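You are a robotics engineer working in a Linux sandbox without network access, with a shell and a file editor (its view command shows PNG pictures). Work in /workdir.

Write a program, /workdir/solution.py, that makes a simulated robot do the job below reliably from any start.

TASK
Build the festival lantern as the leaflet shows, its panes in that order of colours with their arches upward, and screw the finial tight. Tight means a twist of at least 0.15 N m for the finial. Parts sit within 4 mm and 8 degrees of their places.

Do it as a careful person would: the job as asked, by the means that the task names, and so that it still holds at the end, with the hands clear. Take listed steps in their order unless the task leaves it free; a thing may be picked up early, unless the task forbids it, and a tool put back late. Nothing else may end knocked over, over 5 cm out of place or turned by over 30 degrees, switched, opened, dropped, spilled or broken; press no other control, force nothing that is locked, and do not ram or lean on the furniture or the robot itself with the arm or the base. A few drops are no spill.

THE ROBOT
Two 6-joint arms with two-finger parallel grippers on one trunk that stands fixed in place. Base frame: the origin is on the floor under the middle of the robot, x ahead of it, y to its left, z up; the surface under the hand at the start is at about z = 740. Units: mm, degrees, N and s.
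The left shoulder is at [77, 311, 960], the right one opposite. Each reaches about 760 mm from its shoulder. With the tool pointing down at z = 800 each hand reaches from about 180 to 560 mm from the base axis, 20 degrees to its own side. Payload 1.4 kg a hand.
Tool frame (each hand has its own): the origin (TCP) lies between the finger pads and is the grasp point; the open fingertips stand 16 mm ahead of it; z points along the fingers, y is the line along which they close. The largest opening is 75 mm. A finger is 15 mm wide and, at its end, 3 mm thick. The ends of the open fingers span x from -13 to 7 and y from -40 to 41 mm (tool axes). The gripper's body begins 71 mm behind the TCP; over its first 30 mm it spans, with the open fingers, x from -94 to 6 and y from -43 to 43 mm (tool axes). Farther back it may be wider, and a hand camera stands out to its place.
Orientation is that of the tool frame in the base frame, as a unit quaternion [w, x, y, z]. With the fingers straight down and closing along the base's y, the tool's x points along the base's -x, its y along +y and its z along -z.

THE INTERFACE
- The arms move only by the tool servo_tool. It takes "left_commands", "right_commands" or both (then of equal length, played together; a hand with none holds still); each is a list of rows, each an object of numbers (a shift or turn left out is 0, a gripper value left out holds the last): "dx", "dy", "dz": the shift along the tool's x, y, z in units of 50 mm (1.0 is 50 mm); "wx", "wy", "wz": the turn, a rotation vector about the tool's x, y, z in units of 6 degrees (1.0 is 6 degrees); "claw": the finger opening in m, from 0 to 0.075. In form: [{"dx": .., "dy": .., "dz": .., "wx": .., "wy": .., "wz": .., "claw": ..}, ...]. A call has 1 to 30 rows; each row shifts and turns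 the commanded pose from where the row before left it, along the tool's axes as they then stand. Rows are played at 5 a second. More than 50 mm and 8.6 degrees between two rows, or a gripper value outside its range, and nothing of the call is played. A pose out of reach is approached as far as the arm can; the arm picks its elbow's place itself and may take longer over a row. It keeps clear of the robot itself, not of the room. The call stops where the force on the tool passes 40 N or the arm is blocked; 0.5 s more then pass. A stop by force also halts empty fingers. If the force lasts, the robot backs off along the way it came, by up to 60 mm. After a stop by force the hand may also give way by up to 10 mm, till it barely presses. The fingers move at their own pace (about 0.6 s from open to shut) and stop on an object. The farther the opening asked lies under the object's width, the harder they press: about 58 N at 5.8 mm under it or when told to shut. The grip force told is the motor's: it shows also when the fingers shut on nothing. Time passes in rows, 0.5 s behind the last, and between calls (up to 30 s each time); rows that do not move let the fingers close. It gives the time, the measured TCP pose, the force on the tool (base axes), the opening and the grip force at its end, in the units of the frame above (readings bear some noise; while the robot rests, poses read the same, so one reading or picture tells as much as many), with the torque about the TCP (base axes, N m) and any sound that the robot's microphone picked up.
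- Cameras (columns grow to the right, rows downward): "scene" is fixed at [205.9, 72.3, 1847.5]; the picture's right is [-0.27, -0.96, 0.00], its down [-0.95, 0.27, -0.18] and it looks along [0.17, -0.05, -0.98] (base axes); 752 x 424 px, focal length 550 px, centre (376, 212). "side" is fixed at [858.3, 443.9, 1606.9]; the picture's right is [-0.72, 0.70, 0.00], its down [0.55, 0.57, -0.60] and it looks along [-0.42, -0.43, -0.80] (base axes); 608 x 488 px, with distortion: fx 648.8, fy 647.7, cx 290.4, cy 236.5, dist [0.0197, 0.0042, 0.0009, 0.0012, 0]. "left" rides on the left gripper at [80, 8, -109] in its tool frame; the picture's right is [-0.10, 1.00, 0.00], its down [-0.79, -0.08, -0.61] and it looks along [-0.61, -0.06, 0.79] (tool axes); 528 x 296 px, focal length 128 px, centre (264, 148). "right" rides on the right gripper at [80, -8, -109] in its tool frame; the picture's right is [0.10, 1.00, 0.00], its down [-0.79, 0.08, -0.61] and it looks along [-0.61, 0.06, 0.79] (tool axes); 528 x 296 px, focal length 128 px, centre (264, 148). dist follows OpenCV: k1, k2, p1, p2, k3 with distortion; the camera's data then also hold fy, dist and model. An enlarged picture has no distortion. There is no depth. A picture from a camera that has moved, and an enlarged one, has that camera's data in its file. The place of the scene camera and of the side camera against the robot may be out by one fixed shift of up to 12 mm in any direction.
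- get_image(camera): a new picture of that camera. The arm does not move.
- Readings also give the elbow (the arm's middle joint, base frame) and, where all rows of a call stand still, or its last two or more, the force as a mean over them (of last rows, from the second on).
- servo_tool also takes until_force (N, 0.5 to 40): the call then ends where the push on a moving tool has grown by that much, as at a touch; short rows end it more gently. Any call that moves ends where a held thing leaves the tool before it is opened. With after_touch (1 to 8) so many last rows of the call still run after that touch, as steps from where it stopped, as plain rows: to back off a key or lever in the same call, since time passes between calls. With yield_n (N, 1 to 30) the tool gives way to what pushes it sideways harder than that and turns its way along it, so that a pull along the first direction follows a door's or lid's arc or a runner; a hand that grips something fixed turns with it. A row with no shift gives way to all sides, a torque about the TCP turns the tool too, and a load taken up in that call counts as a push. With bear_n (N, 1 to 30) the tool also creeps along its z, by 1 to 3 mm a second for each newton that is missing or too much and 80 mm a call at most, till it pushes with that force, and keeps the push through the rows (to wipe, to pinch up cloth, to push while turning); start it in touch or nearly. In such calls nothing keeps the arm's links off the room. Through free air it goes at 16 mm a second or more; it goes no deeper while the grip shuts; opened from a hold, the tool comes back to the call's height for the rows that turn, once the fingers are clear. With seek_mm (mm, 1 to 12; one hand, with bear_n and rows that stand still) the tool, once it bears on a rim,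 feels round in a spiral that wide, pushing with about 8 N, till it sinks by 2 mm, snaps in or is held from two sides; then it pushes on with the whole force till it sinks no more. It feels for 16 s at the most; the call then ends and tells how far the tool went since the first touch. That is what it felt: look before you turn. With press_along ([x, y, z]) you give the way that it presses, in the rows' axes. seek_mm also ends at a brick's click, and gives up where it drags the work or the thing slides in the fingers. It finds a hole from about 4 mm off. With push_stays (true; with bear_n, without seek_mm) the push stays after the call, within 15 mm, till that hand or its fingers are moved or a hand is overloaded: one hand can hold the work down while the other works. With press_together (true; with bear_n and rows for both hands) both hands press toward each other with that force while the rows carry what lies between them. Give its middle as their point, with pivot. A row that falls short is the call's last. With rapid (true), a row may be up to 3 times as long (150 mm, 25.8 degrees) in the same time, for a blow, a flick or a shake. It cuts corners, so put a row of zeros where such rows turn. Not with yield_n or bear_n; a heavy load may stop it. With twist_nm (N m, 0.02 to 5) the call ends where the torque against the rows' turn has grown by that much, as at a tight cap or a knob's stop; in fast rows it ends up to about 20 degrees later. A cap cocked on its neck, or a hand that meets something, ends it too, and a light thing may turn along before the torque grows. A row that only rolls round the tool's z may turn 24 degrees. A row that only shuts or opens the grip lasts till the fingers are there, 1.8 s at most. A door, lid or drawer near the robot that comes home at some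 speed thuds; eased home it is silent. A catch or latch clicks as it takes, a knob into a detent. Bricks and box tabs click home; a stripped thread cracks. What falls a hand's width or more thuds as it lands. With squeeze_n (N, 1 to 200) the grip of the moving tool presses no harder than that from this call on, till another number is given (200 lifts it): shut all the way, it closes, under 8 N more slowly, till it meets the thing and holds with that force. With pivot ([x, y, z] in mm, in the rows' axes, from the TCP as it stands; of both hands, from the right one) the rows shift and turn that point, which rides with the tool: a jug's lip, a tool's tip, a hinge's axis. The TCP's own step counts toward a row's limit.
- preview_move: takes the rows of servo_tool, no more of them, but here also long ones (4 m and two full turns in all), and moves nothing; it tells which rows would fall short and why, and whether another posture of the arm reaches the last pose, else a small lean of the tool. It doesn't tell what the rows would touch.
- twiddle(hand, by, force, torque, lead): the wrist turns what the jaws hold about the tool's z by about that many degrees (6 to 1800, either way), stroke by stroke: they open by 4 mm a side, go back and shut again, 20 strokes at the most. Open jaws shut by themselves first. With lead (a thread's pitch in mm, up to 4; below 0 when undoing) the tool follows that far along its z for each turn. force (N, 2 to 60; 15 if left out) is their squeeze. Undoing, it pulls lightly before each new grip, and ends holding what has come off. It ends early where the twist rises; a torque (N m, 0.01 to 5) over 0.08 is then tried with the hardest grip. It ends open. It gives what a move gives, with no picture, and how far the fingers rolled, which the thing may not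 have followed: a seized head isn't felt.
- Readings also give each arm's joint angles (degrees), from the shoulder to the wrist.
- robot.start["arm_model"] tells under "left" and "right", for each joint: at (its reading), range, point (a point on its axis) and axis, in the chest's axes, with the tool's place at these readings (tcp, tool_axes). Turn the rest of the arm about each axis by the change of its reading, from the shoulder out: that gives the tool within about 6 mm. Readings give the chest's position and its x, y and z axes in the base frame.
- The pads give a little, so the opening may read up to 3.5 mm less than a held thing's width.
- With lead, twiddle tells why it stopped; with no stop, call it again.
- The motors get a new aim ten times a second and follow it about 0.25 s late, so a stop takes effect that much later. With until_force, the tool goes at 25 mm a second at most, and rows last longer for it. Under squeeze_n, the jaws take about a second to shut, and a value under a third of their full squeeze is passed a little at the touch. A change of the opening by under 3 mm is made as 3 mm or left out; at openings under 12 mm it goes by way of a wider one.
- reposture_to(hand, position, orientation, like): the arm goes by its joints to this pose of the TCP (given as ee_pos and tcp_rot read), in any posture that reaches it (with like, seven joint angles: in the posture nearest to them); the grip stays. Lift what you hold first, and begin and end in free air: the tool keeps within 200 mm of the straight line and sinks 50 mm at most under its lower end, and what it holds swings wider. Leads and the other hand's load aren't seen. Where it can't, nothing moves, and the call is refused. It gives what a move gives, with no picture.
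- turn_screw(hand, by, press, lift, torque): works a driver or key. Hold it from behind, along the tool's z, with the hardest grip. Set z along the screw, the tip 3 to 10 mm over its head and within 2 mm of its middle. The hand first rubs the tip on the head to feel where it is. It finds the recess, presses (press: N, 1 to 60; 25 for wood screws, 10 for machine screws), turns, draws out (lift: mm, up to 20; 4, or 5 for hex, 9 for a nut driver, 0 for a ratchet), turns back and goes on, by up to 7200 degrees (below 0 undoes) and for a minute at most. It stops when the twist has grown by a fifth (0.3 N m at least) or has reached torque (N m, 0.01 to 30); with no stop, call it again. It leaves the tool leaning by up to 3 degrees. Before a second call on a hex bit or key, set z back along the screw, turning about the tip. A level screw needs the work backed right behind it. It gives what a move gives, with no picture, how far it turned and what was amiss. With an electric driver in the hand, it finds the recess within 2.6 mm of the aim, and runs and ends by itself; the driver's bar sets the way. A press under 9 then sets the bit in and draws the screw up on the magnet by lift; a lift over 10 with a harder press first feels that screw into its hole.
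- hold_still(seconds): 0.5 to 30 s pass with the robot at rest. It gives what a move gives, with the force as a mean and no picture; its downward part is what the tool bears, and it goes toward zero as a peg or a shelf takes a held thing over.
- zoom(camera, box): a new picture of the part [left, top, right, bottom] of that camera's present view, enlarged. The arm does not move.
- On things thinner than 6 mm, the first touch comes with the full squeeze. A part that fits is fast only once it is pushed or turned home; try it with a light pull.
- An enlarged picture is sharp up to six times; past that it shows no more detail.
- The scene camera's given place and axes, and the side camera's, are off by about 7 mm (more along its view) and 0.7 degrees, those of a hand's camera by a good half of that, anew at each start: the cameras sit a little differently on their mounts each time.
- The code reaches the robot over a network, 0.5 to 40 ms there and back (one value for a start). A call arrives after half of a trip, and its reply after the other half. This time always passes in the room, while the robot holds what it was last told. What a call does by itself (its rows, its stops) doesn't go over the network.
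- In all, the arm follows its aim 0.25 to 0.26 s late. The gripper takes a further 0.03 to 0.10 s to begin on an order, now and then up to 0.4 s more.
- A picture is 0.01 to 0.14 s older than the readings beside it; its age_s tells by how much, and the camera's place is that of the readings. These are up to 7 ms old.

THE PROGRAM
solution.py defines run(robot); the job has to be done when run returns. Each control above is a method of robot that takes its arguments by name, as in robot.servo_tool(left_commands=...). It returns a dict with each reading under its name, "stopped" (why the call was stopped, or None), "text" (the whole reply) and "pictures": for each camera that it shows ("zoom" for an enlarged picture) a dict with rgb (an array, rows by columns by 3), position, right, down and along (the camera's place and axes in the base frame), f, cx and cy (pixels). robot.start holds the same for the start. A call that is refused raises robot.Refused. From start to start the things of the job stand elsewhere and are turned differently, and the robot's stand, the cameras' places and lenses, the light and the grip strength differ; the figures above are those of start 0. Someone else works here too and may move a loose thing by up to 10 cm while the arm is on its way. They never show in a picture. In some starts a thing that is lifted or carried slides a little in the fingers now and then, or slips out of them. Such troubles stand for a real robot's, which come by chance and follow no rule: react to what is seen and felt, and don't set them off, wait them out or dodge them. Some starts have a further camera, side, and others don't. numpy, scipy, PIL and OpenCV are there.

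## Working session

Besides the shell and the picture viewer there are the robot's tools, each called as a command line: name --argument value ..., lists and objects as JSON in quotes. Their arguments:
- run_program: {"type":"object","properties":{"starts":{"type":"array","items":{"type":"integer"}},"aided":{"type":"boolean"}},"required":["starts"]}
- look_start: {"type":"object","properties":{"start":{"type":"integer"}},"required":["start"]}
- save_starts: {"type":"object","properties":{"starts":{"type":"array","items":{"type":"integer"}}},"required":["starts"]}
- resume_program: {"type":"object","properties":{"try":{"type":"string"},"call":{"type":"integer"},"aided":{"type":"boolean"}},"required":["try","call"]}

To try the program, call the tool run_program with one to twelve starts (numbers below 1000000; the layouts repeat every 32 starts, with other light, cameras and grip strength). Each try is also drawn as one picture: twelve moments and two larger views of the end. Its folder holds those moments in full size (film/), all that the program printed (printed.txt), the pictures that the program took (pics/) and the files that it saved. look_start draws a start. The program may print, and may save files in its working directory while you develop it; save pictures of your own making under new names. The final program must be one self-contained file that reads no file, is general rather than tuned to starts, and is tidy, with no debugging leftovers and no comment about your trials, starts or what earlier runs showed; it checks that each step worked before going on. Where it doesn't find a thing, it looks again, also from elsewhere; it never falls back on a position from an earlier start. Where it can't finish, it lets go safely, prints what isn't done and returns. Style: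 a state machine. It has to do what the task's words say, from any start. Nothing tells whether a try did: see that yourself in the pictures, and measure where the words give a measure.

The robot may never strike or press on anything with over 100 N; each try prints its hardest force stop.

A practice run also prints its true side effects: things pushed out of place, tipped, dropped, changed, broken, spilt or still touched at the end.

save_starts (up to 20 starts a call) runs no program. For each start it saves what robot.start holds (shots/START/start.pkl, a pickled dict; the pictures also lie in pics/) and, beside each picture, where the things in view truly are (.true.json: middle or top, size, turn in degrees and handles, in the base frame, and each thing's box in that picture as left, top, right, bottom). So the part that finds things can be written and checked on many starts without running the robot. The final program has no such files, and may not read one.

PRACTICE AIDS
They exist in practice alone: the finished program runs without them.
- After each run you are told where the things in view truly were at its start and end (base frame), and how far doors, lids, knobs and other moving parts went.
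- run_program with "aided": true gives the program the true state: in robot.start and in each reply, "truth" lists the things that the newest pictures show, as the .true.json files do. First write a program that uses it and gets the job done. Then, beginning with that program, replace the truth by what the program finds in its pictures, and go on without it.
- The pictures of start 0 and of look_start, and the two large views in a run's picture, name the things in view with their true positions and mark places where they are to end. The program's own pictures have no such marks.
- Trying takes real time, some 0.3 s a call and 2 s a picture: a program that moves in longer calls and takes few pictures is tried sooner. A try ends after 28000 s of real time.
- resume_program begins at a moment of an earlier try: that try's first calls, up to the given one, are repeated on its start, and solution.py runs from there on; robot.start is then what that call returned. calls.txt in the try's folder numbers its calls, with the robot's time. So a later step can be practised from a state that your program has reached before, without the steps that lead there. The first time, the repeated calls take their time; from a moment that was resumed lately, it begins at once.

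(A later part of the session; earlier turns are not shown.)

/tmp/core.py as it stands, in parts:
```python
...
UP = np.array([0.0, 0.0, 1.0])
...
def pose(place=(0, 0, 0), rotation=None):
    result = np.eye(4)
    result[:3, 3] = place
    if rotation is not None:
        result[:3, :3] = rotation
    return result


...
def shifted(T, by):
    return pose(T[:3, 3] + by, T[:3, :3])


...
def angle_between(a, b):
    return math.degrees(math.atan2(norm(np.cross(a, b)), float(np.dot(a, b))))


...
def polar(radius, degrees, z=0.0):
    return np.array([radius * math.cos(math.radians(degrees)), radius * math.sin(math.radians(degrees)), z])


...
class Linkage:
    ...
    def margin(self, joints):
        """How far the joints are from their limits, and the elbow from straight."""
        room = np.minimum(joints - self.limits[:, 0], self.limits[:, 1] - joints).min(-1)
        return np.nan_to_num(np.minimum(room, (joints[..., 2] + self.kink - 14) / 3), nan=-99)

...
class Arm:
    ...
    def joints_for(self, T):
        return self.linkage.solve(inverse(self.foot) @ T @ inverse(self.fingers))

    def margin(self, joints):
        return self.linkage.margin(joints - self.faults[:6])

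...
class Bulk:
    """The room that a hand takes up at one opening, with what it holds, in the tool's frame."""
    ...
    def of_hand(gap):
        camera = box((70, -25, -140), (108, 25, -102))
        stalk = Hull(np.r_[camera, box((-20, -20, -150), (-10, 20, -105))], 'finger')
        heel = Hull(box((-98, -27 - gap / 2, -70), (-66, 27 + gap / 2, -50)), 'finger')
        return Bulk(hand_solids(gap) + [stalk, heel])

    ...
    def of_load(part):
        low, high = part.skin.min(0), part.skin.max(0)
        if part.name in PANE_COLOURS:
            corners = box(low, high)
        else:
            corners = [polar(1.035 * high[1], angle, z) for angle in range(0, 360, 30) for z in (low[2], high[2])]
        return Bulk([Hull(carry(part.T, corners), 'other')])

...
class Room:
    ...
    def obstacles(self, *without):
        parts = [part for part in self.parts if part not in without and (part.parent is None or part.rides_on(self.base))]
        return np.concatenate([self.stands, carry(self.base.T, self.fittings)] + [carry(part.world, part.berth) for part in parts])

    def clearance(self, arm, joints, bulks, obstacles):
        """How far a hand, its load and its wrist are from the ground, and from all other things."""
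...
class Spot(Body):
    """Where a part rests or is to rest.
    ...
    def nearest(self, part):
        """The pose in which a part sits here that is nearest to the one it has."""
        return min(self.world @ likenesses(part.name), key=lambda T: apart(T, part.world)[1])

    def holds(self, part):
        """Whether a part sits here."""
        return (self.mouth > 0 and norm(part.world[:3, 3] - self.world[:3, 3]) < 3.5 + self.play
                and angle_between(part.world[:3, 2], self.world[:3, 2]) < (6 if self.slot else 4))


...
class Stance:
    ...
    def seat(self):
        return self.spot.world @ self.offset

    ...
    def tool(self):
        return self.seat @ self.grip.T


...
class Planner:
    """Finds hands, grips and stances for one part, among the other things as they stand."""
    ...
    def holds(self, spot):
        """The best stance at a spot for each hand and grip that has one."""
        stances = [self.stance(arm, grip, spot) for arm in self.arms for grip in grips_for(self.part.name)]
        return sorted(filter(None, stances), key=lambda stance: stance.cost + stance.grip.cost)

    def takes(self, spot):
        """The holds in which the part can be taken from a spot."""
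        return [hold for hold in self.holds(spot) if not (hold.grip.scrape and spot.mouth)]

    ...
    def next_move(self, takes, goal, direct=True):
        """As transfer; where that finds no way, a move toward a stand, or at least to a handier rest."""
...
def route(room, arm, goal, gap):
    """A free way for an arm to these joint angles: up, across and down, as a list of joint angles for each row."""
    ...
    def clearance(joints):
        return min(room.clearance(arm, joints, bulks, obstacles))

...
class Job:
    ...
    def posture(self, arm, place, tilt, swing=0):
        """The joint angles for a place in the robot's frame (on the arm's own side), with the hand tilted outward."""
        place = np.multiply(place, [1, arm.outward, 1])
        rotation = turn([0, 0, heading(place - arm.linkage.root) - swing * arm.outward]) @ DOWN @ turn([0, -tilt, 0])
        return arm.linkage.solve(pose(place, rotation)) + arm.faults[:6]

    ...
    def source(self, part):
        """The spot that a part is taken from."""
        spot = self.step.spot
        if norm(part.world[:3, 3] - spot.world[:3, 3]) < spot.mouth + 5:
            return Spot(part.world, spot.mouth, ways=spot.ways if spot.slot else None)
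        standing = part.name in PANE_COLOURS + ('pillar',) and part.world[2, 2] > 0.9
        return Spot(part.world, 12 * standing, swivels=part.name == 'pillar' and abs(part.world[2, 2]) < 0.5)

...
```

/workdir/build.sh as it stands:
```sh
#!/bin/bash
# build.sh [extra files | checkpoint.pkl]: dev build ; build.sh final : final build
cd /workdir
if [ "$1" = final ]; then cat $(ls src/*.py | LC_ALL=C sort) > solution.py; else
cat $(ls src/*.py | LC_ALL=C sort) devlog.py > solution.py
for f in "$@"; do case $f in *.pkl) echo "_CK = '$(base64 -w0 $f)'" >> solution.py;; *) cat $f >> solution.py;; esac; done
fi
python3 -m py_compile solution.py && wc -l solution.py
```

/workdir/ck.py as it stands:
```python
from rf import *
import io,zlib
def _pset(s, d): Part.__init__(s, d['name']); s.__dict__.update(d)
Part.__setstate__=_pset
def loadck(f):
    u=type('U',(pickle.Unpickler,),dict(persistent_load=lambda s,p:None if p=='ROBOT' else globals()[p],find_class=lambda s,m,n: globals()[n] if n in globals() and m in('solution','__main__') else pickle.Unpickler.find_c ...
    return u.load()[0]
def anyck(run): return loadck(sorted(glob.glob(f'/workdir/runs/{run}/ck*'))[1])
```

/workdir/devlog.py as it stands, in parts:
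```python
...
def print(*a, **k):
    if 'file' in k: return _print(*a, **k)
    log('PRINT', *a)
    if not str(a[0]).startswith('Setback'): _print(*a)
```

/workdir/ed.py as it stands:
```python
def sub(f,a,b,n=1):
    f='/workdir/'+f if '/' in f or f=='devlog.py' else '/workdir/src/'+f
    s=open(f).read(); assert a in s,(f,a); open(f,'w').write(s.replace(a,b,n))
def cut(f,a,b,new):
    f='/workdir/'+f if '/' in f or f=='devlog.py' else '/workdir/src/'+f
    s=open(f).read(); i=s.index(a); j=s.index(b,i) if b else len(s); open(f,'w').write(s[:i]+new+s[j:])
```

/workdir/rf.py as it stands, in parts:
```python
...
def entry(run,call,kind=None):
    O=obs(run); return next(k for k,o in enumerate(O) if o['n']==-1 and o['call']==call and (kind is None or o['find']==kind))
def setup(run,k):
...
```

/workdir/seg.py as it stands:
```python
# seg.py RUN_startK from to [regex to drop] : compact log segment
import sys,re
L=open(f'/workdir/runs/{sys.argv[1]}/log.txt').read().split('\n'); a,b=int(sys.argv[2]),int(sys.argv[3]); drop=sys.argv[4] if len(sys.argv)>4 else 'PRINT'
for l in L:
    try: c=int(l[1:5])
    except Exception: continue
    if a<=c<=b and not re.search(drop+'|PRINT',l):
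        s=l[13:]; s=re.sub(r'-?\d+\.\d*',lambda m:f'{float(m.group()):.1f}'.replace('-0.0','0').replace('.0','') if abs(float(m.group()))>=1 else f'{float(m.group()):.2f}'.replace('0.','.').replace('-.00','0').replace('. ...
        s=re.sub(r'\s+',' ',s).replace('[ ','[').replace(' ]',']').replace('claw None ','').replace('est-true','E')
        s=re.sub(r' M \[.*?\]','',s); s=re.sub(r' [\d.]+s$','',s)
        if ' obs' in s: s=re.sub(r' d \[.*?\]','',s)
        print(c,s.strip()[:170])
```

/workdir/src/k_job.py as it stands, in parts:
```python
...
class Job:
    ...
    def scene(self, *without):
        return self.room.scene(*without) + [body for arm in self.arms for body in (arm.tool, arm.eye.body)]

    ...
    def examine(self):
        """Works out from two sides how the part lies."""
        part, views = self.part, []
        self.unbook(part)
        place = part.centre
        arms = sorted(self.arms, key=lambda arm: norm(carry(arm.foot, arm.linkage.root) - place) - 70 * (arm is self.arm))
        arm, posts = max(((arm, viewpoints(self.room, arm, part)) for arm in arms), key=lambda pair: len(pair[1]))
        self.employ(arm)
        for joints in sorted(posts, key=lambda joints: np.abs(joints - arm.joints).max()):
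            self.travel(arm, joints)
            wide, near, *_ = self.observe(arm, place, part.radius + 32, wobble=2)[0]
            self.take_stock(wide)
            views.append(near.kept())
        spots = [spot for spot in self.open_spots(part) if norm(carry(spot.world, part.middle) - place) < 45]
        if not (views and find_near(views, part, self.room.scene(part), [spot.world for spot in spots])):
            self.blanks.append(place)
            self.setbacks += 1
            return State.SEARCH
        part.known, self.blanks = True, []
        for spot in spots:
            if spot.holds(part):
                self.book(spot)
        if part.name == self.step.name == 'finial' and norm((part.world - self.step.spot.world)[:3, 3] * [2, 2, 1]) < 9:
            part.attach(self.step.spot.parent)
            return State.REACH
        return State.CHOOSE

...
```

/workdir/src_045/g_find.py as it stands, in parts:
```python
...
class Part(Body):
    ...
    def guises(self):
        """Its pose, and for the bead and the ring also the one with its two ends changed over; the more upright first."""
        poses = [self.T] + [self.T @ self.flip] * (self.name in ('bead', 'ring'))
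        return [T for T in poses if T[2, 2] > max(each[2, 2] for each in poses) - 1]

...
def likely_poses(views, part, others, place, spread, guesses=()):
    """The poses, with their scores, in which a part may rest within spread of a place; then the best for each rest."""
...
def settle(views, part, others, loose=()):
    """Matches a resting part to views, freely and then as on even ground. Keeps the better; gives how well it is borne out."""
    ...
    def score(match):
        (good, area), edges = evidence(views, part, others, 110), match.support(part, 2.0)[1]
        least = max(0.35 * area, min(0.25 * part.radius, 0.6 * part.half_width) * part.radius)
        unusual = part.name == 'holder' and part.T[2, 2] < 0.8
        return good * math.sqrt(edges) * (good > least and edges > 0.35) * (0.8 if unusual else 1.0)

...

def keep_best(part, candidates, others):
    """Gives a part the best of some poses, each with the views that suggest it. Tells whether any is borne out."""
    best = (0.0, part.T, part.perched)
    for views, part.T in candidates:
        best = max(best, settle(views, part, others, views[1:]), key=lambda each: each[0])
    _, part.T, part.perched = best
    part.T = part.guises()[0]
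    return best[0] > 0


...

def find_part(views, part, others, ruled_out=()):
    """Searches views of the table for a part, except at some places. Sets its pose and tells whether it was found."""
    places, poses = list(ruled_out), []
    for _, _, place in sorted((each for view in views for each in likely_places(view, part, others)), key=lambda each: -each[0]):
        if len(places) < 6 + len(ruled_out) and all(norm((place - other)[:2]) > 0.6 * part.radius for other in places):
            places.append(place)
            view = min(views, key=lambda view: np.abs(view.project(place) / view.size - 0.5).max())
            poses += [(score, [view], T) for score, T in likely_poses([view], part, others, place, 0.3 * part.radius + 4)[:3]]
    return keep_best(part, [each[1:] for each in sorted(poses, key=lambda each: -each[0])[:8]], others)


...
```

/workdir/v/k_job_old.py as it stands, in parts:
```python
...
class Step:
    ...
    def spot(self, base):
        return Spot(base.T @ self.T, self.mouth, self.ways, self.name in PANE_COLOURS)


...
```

```bash
cd /workdir && export OMP_NUM_THREADS=1 OPENBLAS_NUM_THREADS=1 && grep -l "544  558.0" runs/045_start*/log.txt; python3 rf.py 045_start103 921 | cut -c1-220; sed -n 95,197p src/d_vision.py
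```

```text
runs/045_start99/log.txt
run gave True [57.96 37.11 68.66] [-0.02 -0.11  0.99]
0 c[57.2 32.8 69.1] ax[-0. -0.  1.] -> c[57.9 32.7 68.4] ax[-0.01  0.    1.  ] 0 True ev [ 571. 1738.] sup [86.08  0.61] h-0.6
277 c[57.3 36.1 69.1] ax[-0.01 -0.08  1.  ] -> c[58.  32.7 68.5] ax[-0.02  0.    1.  ] 0 True ev [ 575. 1736.] sup [90.05  0.6 ] h-0.5
228 c[56.7 37.5 68.4] ax[-0.01  0.16 -0.99] -> c[57.5 32.7 65.1] ax[ 0.01  0.01 -1.  ] 0 True ev [ 583. 1809.] sup [89.04  0.63] h-3.9
36 c[65.8 46.4 23.1] ax[-0.14  0.99 -0.  ] -> c[64.8 45.9 22.8] ax[-0.18  0.98 -0.02] 0 True ev [ 46. 475.] sup [0.82 0.04] h-0.4
        i = np.flatnonzero(view.inside(pixels, 3))
        along = unit(view.project(points[i] + 0.01 * directions[i] @ T[:3, :3].T) - pixels[i])
        normal = along[:, ::-1] * [1, -1]
        depth, sides, _ = view.cast(scene, np.r_[pixels[i] - 0.004 * normal, pixels[i] + 0.004 * normal])
        depth, sides = depth.reshape(2, -1), sides.reshape(2, -1)
        keep = (np.abs(depth.min(0) - np.linalg.norm(points[i] - eye, axis=1)) < 1.2) & DISTINCT[sides[0], sides[1]]
        i, normal, sides = i[keep], normal[keep], sides[:, keep]
        step = max(0.75, search / self.REACH)
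        clear = view.cast(scene, np.r_[pixels[i] - 2.6 * step * normal, pixels[i] + 2.6 * step * normal])[1]
        keep = ~DISTINCT[clear.reshape(2, -1), sides].any(0)
        self.index, self.normal, self.sides = i[keep], normal[keep], sides[:, keep]
        self.local, self.found, self.weight = local[self.index], pixels[self.index], np.zeros(len(self.index))
        self.swelling = body.blur * ((self.found - view.project(carry(T, body.solids[0].middle))) * self.normal).sum(1)
        if len(self.index):
            self.search(step, search)

    def search(self, step, search):
        """Finds the step from the one material to the other across each edge, then its steepest place."""
        half = 3
        offsets = np.arange(-self.REACH - half, self.REACH + half + 1) * step
        colour = self.view.colour(self.found[:, None] + offsets[:, None] * self.normal[:, None])
        votes = vote(colour, self.sides[1][:, None], self.sides[0][:, None])
        count = len(offsets) - 2 * half
        score = sum(votes[:, half + k:half + k + count] - votes[:, half - k:half - k + count] for k in (1, 2, 3)) / 6
        offsets = offsets[half:-half]
        best = (score - 0.25 * (offsets / search) ** 2).argmax(1)
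        self.weight = np.clip((score[np.arange(len(best)), best] - 0.25) / 0.4, 0, 1)
        fine = offsets[best, None] + np.linspace(-3, 3, 13) * step
        rgb = self.view.sample(self.found[:, None] + fine[..., None] * self.normal[:, None])
        change = unit(rgb[:, -3:].mean(1) - rgb[:, :3].mean(1))
        slope = np.maximum(np.einsum('nkc,nc->nk', np.diff(rgb, axis=1), change), 0) ** 2 + 1e-9
        offset = (slope * (fine[:, 1:] + fine[:, :-1]) / 2).sum(1) / slope.sum(1)
        self.found = self.found + offset[:, None] * self.normal

    def misses(self):
        """How far, in pixels, the picture's edges lie from the model's."""
        return ((self.found - self.view.project(carry(self.body.world, self.local))) * self.normal).sum(1)

    def jacobian(self, free):
        """How the model's edges move for steps of the free bodies, each in its own frame."""
        C, points = self.view.camera.world, carry(self.body.world, self.local)
        seen = carry(inverse(C), points)
        pull = np.c_[self.normal, -(self.normal * seen[:, :2]).sum(1) / seen[:, 2]] * self.view.f / seen[:, 2:]
        pull = pull @ C[:3, :3].T
        columns = []
        for body in free:
            sign, T = self.body.rides_on(body) - self.view.camera.rides_on(body), body.world
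            lever = np.cross(points - T[:3, 3], pull) * math.pi / 180
            columns.append(sign * np.c_[pull @ T[:3, :3], lever @ T[:3, :3]])
        return np.concatenate(columns, 1)


class Match:
    """Moves some bodies till the models' edges lie on the pictures' edges.

    free maps each body that may move to how far it may be off: six deviations in its own frame, or a covariance.
    """

    EDGE_NOISE = 1.0

    def __init__(self, views, scene, free, searches, use=None, spacing=5.0):
        self.free = list(free)
        self.start = [body.T.copy() for body in self.free]
        self.prior = np.zeros((6 * len(free), 6 * len(free)))
        for k, doubt in enumerate(free.values()):
            doubt = np.asarray(doubt, float)
            self.prior[6 * k:6 * k + 6, 6 * k:6 * k + 6] = np.linalg.inv(np.diag(doubt ** 2) if doubt.ndim == 1 else doubt)
        self.covariance = np.linalg.inv(self.prior)
        for search in searches:
            self.edges = [Edges(view, body, scene, search, spacing) for view in views for body in use or scene
                          if body.solids and any(body.rides_on(f) != view.camera.rides_on(f) for f in free)]
            self.edges = [edges for edges in self.edges if len(edges.index)]
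            for tolerance in (0.5, 0.3, 0.2, 0.2):
                self.improve(max(0.7, tolerance * search), max(1.0, search / 4))

    def improve(self, tolerance, coarseness):
        drift = np.concatenate([to_step(inverse(start) @ body.T) for start, body in zip(self.start, self.free)])
        normal, pull = self.prior.copy(), -self.prior @ drift
        for edges in self.edges:
            misses, jacobian = edges.misses(), edges.jacobian(self.free)
            weight = edges.weight / (1 + (misses / tolerance) ** 2) ** 2 / (self.EDGE_NOISE * coarseness) ** 2
            terms = np.c_[jacobian, misses]
            sums, size = terms.T @ (terms * weight[:, None]), (weight * edges.swelling) @ terms
            sums -= np.outer(size, size) / (1 + weight @ edges.swelling ** 2)   # a wrong size tells nothing
            normal += sums[:-1, :-1]
            pull += sums[:-1, -1]
        self.covariance = np.linalg.inv(normal)
        for body, step in zip(self.free, (self.covariance @ pull).reshape(-1, 6)):
            body.T = body.T @ from_step(step)

    def doubt(self, body):
        k = 6 * self.free.index(body)
        return self.covariance[k:k + 6, k:k + 6]

    def support(self, body=None, within=1.5):
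        """How many edge points (of a body, or of all) the pictures bear out, and what share of them that is."""
        chosen = [edges for edges in self.edges if body is None or edges.body is body]
        good = sum(float((edges.weight * (np.abs(edges.misses()) < within)).sum()) for edges in chosen)
        return good, good / max(1, sum(len(edges.index) for edges in chosen))

    def shows(self, body):
        count, share = self.support(body)
        return count > 8 and share > 0.42
```

View /workdir/v/a.png

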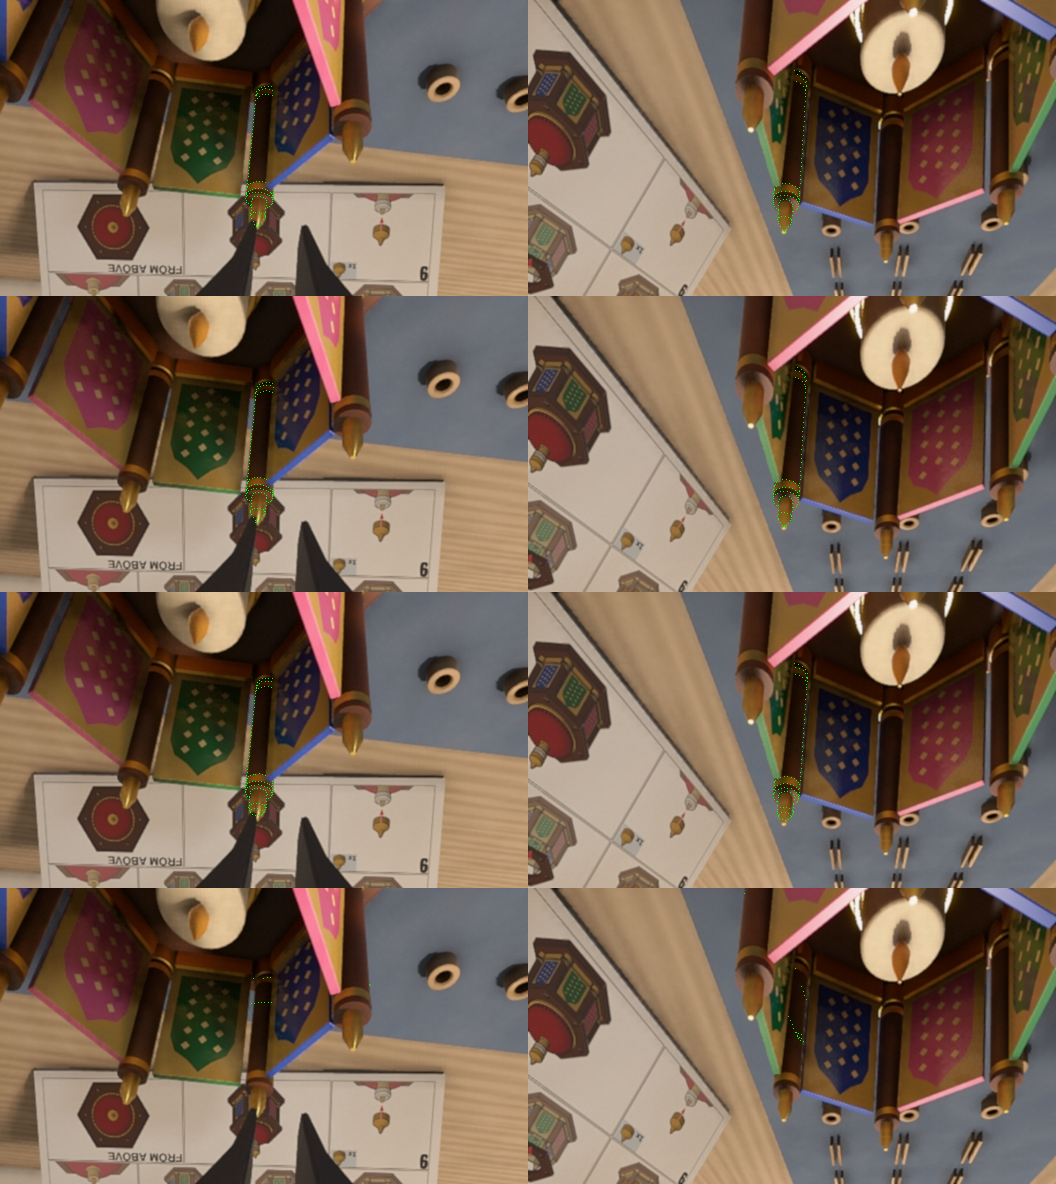

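```bash
cd /workdir && export OMP_NUM_THREADS=1 OPENBLAS_NUM_THREADS=1 && cat > /tmp/e.py <<'E'
import sys; sys.path.insert(0,'/workdir')
from ed import *
sub('g_find.py','''        least = max(0.35 * area, min(0.25 * part.radius, 0.6 * part.half_width) * part.radius)
        unusual = part.name == 'holder' and part.T[2, 2] < 0.8
''','''        share = 0.2 if edges > 0.52 and len(views) > 1 else 0.35    # deep shade leaves edges, but little colour
        least = max(share * area, min(0.25 * part.radius, 0.6 * part.half_width) * part.radius)
        unusual = part.T[2, 2] < {'holder': 0.8, 'pillar': -0.8}.get(part.name, -2)
''')
cut('g_find.py','def keep_best(','def find_part(','''def keep_best(part, candidates, others, spots=()):
    """Gives a part the best of some poses, each with the views that suggest it. Tells whether any is borne out.

    A pose in which it sits at one of the spots is the more likely for that.
    """
    best = (0.0, part.T, part.perched)
    for views, part.T in candidates:
        score, part.T, perched = settle(views, part, others, views[1:])
        score *= 1.25 if any(spot.holds(part) for spot in spots) else 1.0
        best = max(best, (score, part.T, perched), key=lambda each: each[0])
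    _, part.T, part.perched = best
    part.T = part.guises()[0]
    return best[0] > 0


def find_near(views, part, others, spots=()):
    """Works out how a part rests near where it is thought to be, from views of that place. Tells whether it is there."""
    guesses = [part.T] + [spot.nearest(part) for spot in spots]
    poses = likely_poses(views, part, others, part.centre, 22, guesses)
    return keep_best(part, [(views, T) for T in guesses + [T for _, T in poses]], others, spots)


''')
sub('k_job.py','''self.room.scene(part), [spot.world for spot in spots])):''','''self.room.scene(part), spots)):''')
E
python3 /tmp/e.py; python3 seg.py 045_start96 372 391 'ROOF' | cut -c1-210
```

```text
372 play l n4 tcp [-58.4 -30.5 104.3] err [-.78 1.2 1.2] .23 F [.50 .80 -.30] gap 13.8 g28.6
375 obs97 l tcp [-58.6 -30.7 104.3] sup 1729/.88
375 pillar [-56.9 -33.1 24.7] ax[.32 -.23] | E [-.58 .66 -.29] tilt 1 moved [-.04 0 .01 .01 .15 0] sup 114/.77
376 play l n6 tcp [-59.4 -31 95.5] err [3.8 -5.5 8.3] 1.9 F [-1.2 0 6.6] gap 13.8 g28.4
379 obs98 l tcp [-59 -30.1 95.7] sup 1608/.86
379 pillar [-57.3 -32.7 16] ax[.29 -.12] | E [0 .15 .02] tilt 0 moved [.41 -.03 .01 -.01 -.24 0] sup 99/.74
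379 STATE release pillar sb0 rt1087
382 obs99 l tcp [-59 -30 95.7] sup 1717/.88
382 pillar [-56.9 -32.8 16] ax[.04 .06] | E [.12 .25 -.04] tilt 0 moved [-.10 -.21 -.05 -.28 .01 0] sup 128/.81
383 play l n3 claw 30.4 tcp [-59.6 -29 94.9] err [3.7 -5.2 8.5] 1.9 F [.90 -.50 .50] gap 29.8 g0
384 play l n5 tcp [-66.4 -22.4 126.1] err [-.47 -.42 -.03] .07 F [-.90 -.90 -.30] gap 29.8 g.10
384 STATE check pillar sb0 rt1111
387 obs100 l tcp [-66.1 -22.3 125.3] sup 1576/.73
387 pillar [-57.5 -33.4 15.8] ax[.02 .07] | E [.52 .62 -.21] tilt 0 moved [-.01 -1.1 -.22 -.10 -.04 -.01] sup 178/.85
390 obs101 l tcp [-66.2 -22.3 125.4] sup 1594/.74
390 pillar [-57.5 -33.4 15.9] ax[-.04 -.03] | E [.45 .58 -.05] tilt 0 moved [-.01 -.11 -.06 .01 0 0] sup 181/.86
390 DOUBTFUL ['pillar [56.9 -33.4 16] ax[-.02 .02] | E [.90 -17.3 -4] tilt 22', 'pillar [-.44 -66.3 15.9] ax[-.04 -.02] | E [57.5 -32.4 -.05] tilt 0', 'pillar [57 32.4 16] ax
390 STATE choose pillar sb0 rt1118
390 STATE examine pillar sb0 rt1119
391 play l n11 tcp [34.2 -9.6 194.3] err [.68 1.1 .97] .23 F [-1.5 .40 -.80] gap 29.8 g0
```

```bash
cd /workdir && python3 seg.py 045_start99 515 545 'ROOF' | cut -c1-210
```

```text
515 play l n51 tcp [49.1 -1.3 120.7] err [.69 -.68 .70] .15 F [1.2 .70 -.20] gap 3 g27
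518 obs135 l tcp [49.8 .05 121.4] sup 1835/.85
518 green [79 -1.3 33.8] ax[-18.4 2.5] | E [-.75 -.42 .44] tilt 18 moved [.09 3.7 -1.9 2.6 .23 .03] sup 65/.79
520 FIND find_in_hand True green [79.2 -1.3 33.6] ax[-18.3 2.5] | E [-.61 -.36 .27] tilt 18 z.95 perched False moved .20
520 STATE fit green sb0 rt1423
521 play l n4 tcp [47.8 -2 123] err [.68 -.31 .74] .14 F [-2.1 .70 .40] gap 3 g27.5
524 obs136 l tcp [47.7 -2.2 123.4] sup 1836/.84
524 green [76.3 .30 35.1] ax[-17.9 .21] | E [-.11 -.54 .90] tilt 18 moved [-.01 -.04 -.29 .01 .04 .01] sup 67/.84
525 play l n6 tcp [28.3 -3.2 118.7] err [-.62 -1.2 -1.8] .53 F [1.7 -1.2 .20] gap 3 g27.3
528 obs137 l tcp [28.4 -2.8 118] sup 1910/.82
528 green [56.3 .30 29.5] ax[-17.4 -.14] | E [-.80 .20 .51] tilt 17 moved [.16 -.24 .03 -.16 -.14 -.08] sup 87/.83
529 play l n2 tcp [28.7 -3 118.4] err [-.82 -1.1 -.77] .10 F [-.80 .50 -.60] gap 3 g27.5
532 obs138 l tcp [28.8 -3 118.8] sup 1913/.81
532 green [56.7 .03 30.2] ax[-17.4 -.05] | E [-.35 -.01 .18] tilt 18 moved [.08 .01 -.06 .09 -.07 -.08] sup 83/.77
533 play l n6 claw 0 {'squeeze_n': 3} tcp [30.1 -3.5 120.6] err [.45 -1.7 1.2] .23 F [-.30 .90 -.10] gap 3.4 g6.1
534 play l n4 tcp [30.5 -1.8 113.6] err [.06 -.27 1.1] .44 F [-.10 -.70 0] gap 3.4 g6.4
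537 obs139 l tcp [30 -3.4 114.1] sup 1900/.82
537 green [57.9 -.30 25.6] ax[-17.4 -.11] | E [-.15 -.38 .54] tilt 17 moved [-.04 -.03 0 -.03 .02 .01] sup 76/.81
538 play l n8 tcp [49.8 -2.9 111.5] err [-5.3 -.99 -2.5] 1.8 F [.50 -1.3 .60] gap 5.4 g6.8
538 SETBACK fit the left arm cannot reach there
538 STATE recover green sb1 rt1476
539 STATE search green sb1 rt1489
540 STOPPED stopped in row 5 (left hand): the held thing left the tool; the commanded pose is now the measured one
540 TEXT heard: thud, thud, thud, thud
540 play l n40 tcp [51.2 -2.8 150.9] err [428.2 -431.6 -96.8] 152.8 F [.10 -.60 1.2] gap 0 g29.6
540 SETBACK search the left arm was stopped: stopped in row 5 (left hand): the held thing left the tool; the commanded pose is now the measured one
540 STATE recover green sb2 rt1500
540 STATE examine green sb2 rt1500
541 play l n11 tcp [48.1 7.3 177.8] err [-.47 -.52 -1.4] .21 F [.50 -.40 -.10] gap 0 g30.2
544 obs140 l tcp [48 7.8 177] sup 915/.50
544 DOUBTFUL ['pillar [61.9 -35.6 16] ax[-.16 0] | E [-.28 -65.6 .03] tilt 0', 'pillar [5.3 -69.3 16] ax[-.05 -.03] | E [24.2 -43.4 37] tilt 90', 'pillar [-52.5 -36.6 15.9] a
545 play l n11 tcp [48.7 -7.3 177.7] err [.18 -.48 1.4] .30 F [-.50 .20 -.80] gap 0 g30.3
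```

```bash
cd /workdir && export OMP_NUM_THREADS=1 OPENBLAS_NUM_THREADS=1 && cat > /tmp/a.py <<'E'
import sys; sys.path.insert(0,'/workdir')
from ck import *
np.set_printoptions(precision=1,suppress=True,linewidth=200)
for f in ('runs/045_start100/ck1409_recover.pkl','runs/045_start101/ck1298_recover.pkl'):
    j=loadck('/workdir/'+f); a=j.arm; room=j.room; ob=room.obstacles()
    bulks=[Bulk.of_hand(round(a.gap))]+([Bulk.of_load(a.load)] if a.load else [])
    g=a.joints_for(shifted(j.put.tool,j.put.way[-1]))
    for goal in (g, j.posture(a,(190,500,1000),0)):
      for k in range(2):
        t=time.time()
        try: w=route(room,a,goal,a.gap); print(len(w),'min clear',min(min(room.clearance(a,q,bulks,ob)) for q in w),'min margin',a.margin(np.array(w)).min(),time.time()-t)
        except Setback as e: print(e,time.time()-t)
o,vs,p,others=setup('045_start103',entry('045_start103',921,'find_near'))
sp=Spot(pose(polar(66,30,16)),12,.2)
print(find_near(vs,p,others,[sp]),p.T[:3,3],p.T[:3,2],sp.holds(p))
# finial plans in the finished runs
for s in (97,98,100,102,103,105,106):
    fs=[f for f in sorted(glob.glob(f'/workdir/runs/045_start{s}/ck*_fetch.pkl'))]
    for f in fs:
        j=loadck(f)
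        if j.step.name in('finial','bead'):
            t=time.time(); pl=Planner(j.room,j.arms,j.part); c,take,put=pl.next_move(pl.takes(j.source(j.part)),j.step.spot)
            d=lambda s:'None' if s is None else f'{s.arm.side[0]} {s.seat[:3,3].round()} tilt{angle_between(s.tool[:3,2],-UP):.0f} c{s.cost:.0f} q{s.arm.joints_for(s.tool).round()}'
            print(s,j.step.name,f'{c:.0f}',d(take),'|',d(put),'| was',d(j.put),f'{time.time()-t:.0f}s')
E
python3 /tmp/a.py | cut -c1-260
```

```text
75 min clear 12.609240564306944 min margin 2.412480916239578 2.8086516857147217
74 min clear 14.988775489704233 min margin 2.412480916239578 2.8313868045806885
54 min clear 22.540132480489206 min margin 3.496996112640076 2.7648048400878906
54 min clear 12.500864576507809 min margin 3.2968089710464596 2.8301610946655273
32 min clear 0.5605045443538437 min margin 3.7006471317363605 1.7167108058929443
34 min clear 0.5605045443538437 min margin 5.210677242869231 1.8801281452178955
53 min clear 1.733622329475656 min margin 4.369446592930601 2.301924705505371
51 min clear 1.733622329475656 min margin 3.505992078812118 2.0534827709198
True [57.4 32.8 15.4] [-0.  0.  1.] True
97 bead 13 r [ -77. -318.   -0.] tilt35 c1 q[ -5.  16. 150. -18.  77. -20.] | r [ -0.   0. 179.] tilt35 c11 q[39. 29. 81. 36. 89. -0.] | was r [ -0.   0. 179.] tilt35 c11 q[39. 29. 81. 36. 89. -0.] 1s
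97 finial 11 r [-123. -376.   13.] tilt35 c3 q[ 21.  26. 150.   2. 125. -96.] | r [ -1.   0. 200.] tilt56 c6 q[ 42.  14. 108.   4. 100.   7.] | was r [ -1.   0. 200.] tilt56 c6 q[ 42.  14. 108.   4. 100.   7.] 1s
98 bead 13 r [-124.  -89.    0.] tilt35 c2 q[ 19.  17. 149. -17.  75. -22.] | r [  1.  -0. 179.] tilt35 c11 q[27. 20. 94. 32. 89. -2.] | was r [  1.  -0. 179.] tilt35 c11 q[27. 20. 94. 32. 89. -2.] 3s
98 finial 18 r [-218. -200.    4.] tilt19 c10 q[-19.  23. 141.  33.  82.  84.] | r [  3.  -0. 200.] tilt80 c5 q[ 26.   6. 143. -49.  87.  -0.] | was r [  3.  -0. 200.] tilt65 c10 q[ 51.  43.  82.  57. 155. -88.] 1s
100 bead 13 r [ 108. -353.    0.] tilt35 c1 q[-9. 47. 96.  4. 91. -0.] | r [  1.   1. 179.] tilt35 c11 q[34. 25. 88. 34. 92.  4.] | was r [  1.   1. 179.] tilt35 c11 q[34. 25. 88. 34. 92.  4.] 1s
100 finial 36 r [-174.  -57.   13.] tilt10 c5 q[ 43.  26. 125.  24.  96.  44.] | r [ -50. -223.   13.] tilt22 c2 q[ 10.  23. 136.   1.  84. -80.] | was r [  0.  -0. 200.] tilt80 c18 q[  56.   44.   95.   22.  169. -110.] 11s
102 bead 21 l [-221. -254.   -9.] tilt45 c9 q[65. 52. 89. -6. 80. -8.] | l [ -1.  -0. 179.] tilt45 c11 q[34. 25. 90. 22. 99. 10.] | was l [ -1.  -0. 179.] tilt45 c11 q[34. 25. 90. 22. 99. 10.] 2s
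102 finial 10 r [-129. -122.   12.] tilt15 c2 q[ 44.  37. 108.  26. 102. -55.] | r [  0.  -0. 200.] tilt85 c5 q[ 34.  24. 124. -53.  84.  -1.] | was r [  0.  -0. 200.] tilt85 c5 q[ 34.  24. 124. -53.  84.  -1.] 2s
103 bead 13 r [-199. -126.    1.] tilt35 c2 q[ 11.  12. 154. -14.  69. -33.] | r [  0.   0. 179.] tilt35 c11 q[25. 31. 78. 37. 87. -5.] | was r [  0.   0. 179.] tilt35 c11 q[25. 31. 78. 37. 87. -5.] 2s
103 finial 33 r [ 129. -247.    5.] tilt40 c3 q[ -6.  63.  67.  16.  69. -35.] | r [-147. -140.   13.] tilt40 c1 q[ 18.  18. 150. -26. 102.  15.] | was r [-147. -140.   13.] tilt40 c1 q[ 18.  18. 150. -26. 102.  15.] 11s
103 finial 9 r [-143. -141.   13.] tilt11 c1 q[  7.  42. 100.  42.  80.   7.] | r [  1.   1. 200.] tilt85 c5 q[ 23.  18. 135. -58.  83.  -1.] | was r [  1.   1. 200.] tilt85 c5 q[ 23.  18. 135. -58.  83.  -1.] 1s
105 bead 16 r [ 140. -198.    4.] tilt46 c1 q[  9.  40. 118. -23.  90.  10.] | r [  2.  -1. 179.] tilt45 c14 q[ 59.  34.  87.  57. 134. -92.] | was r [  2.  -1. 179.] tilt45 c13 q[ 59.  34.  87.  57. 134. -92.] 1s
105 bead 16 r [ 141. -198.    4.] tilt46 c1 q[ 16.  42. 115. -19. 107.   3.] | r [  2.  -1. 179.] tilt45 c14 q[ 59.  34.  87.  57. 134. -92.] | was r [  2.  -1. 179.] tilt45 c13 q[ 59.  34.  87.  57. 134. -92.] 1s
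105 finial 32 r [-178. -243.   14.] tilt16 c1 q[ 10.  24. 136.  36.  83. -29.] | r [ -30. -223.   13.] tilt22 c2 q[ 25.  25. 136.   5. 107. -66.] | was r [ -30. -223.   13.] tilt22 c2 q[ 25.  25. 136.   5. 107. -66.] 12s
105 finial 10 r [ -30. -222.   13.] tilt22 c2 q[-11.  29. 130.  15.  68.  78.] | r [  2.  -1. 200.] tilt70 c5 q[ 37.  -1. 139. -27.  87.  -1.] | was r [  2.  -1. 200.] tilt60 c6 q[ 37.  -0. 128.  -7.  87.  -1.] 2s
106 bead 12 r [-130. -414.   -3.] tilt16 c1 q[-44.  31. 123.  23.  74.  27.] | r [  1.   0. 180.] tilt35 c10 q[34. 22. 89. 34. 92.  4.] | was r [  1.   0. 180.] tilt35 c10 q[34. 22. 89. 34. 92.  4.] 3s
106 finial 10 r [ -28. -355.   13.] tilt19 c2 q[-29.  32. 121.  16.  76.  75.] | r [  1.  -0. 200.] tilt81 c5 q[ 36.   7. 141. -47.  96.   1.] | was r [  1.  -0. 200.] tilt81 c5 q[ 36.   7. 141. -47.  96.   1.] 1s
```

```bash
cd /workdir && rm -rf src_048 && cp -r src src_048 && ./build.sh && python3 -m pyflakes /tmp/core.py 2>/dev/null | head; df -h . | tail -1; du -sh runs
```

```text
2838 solution.py
/dev/vda        252G   14G   68G  17% /
13G	runs
```

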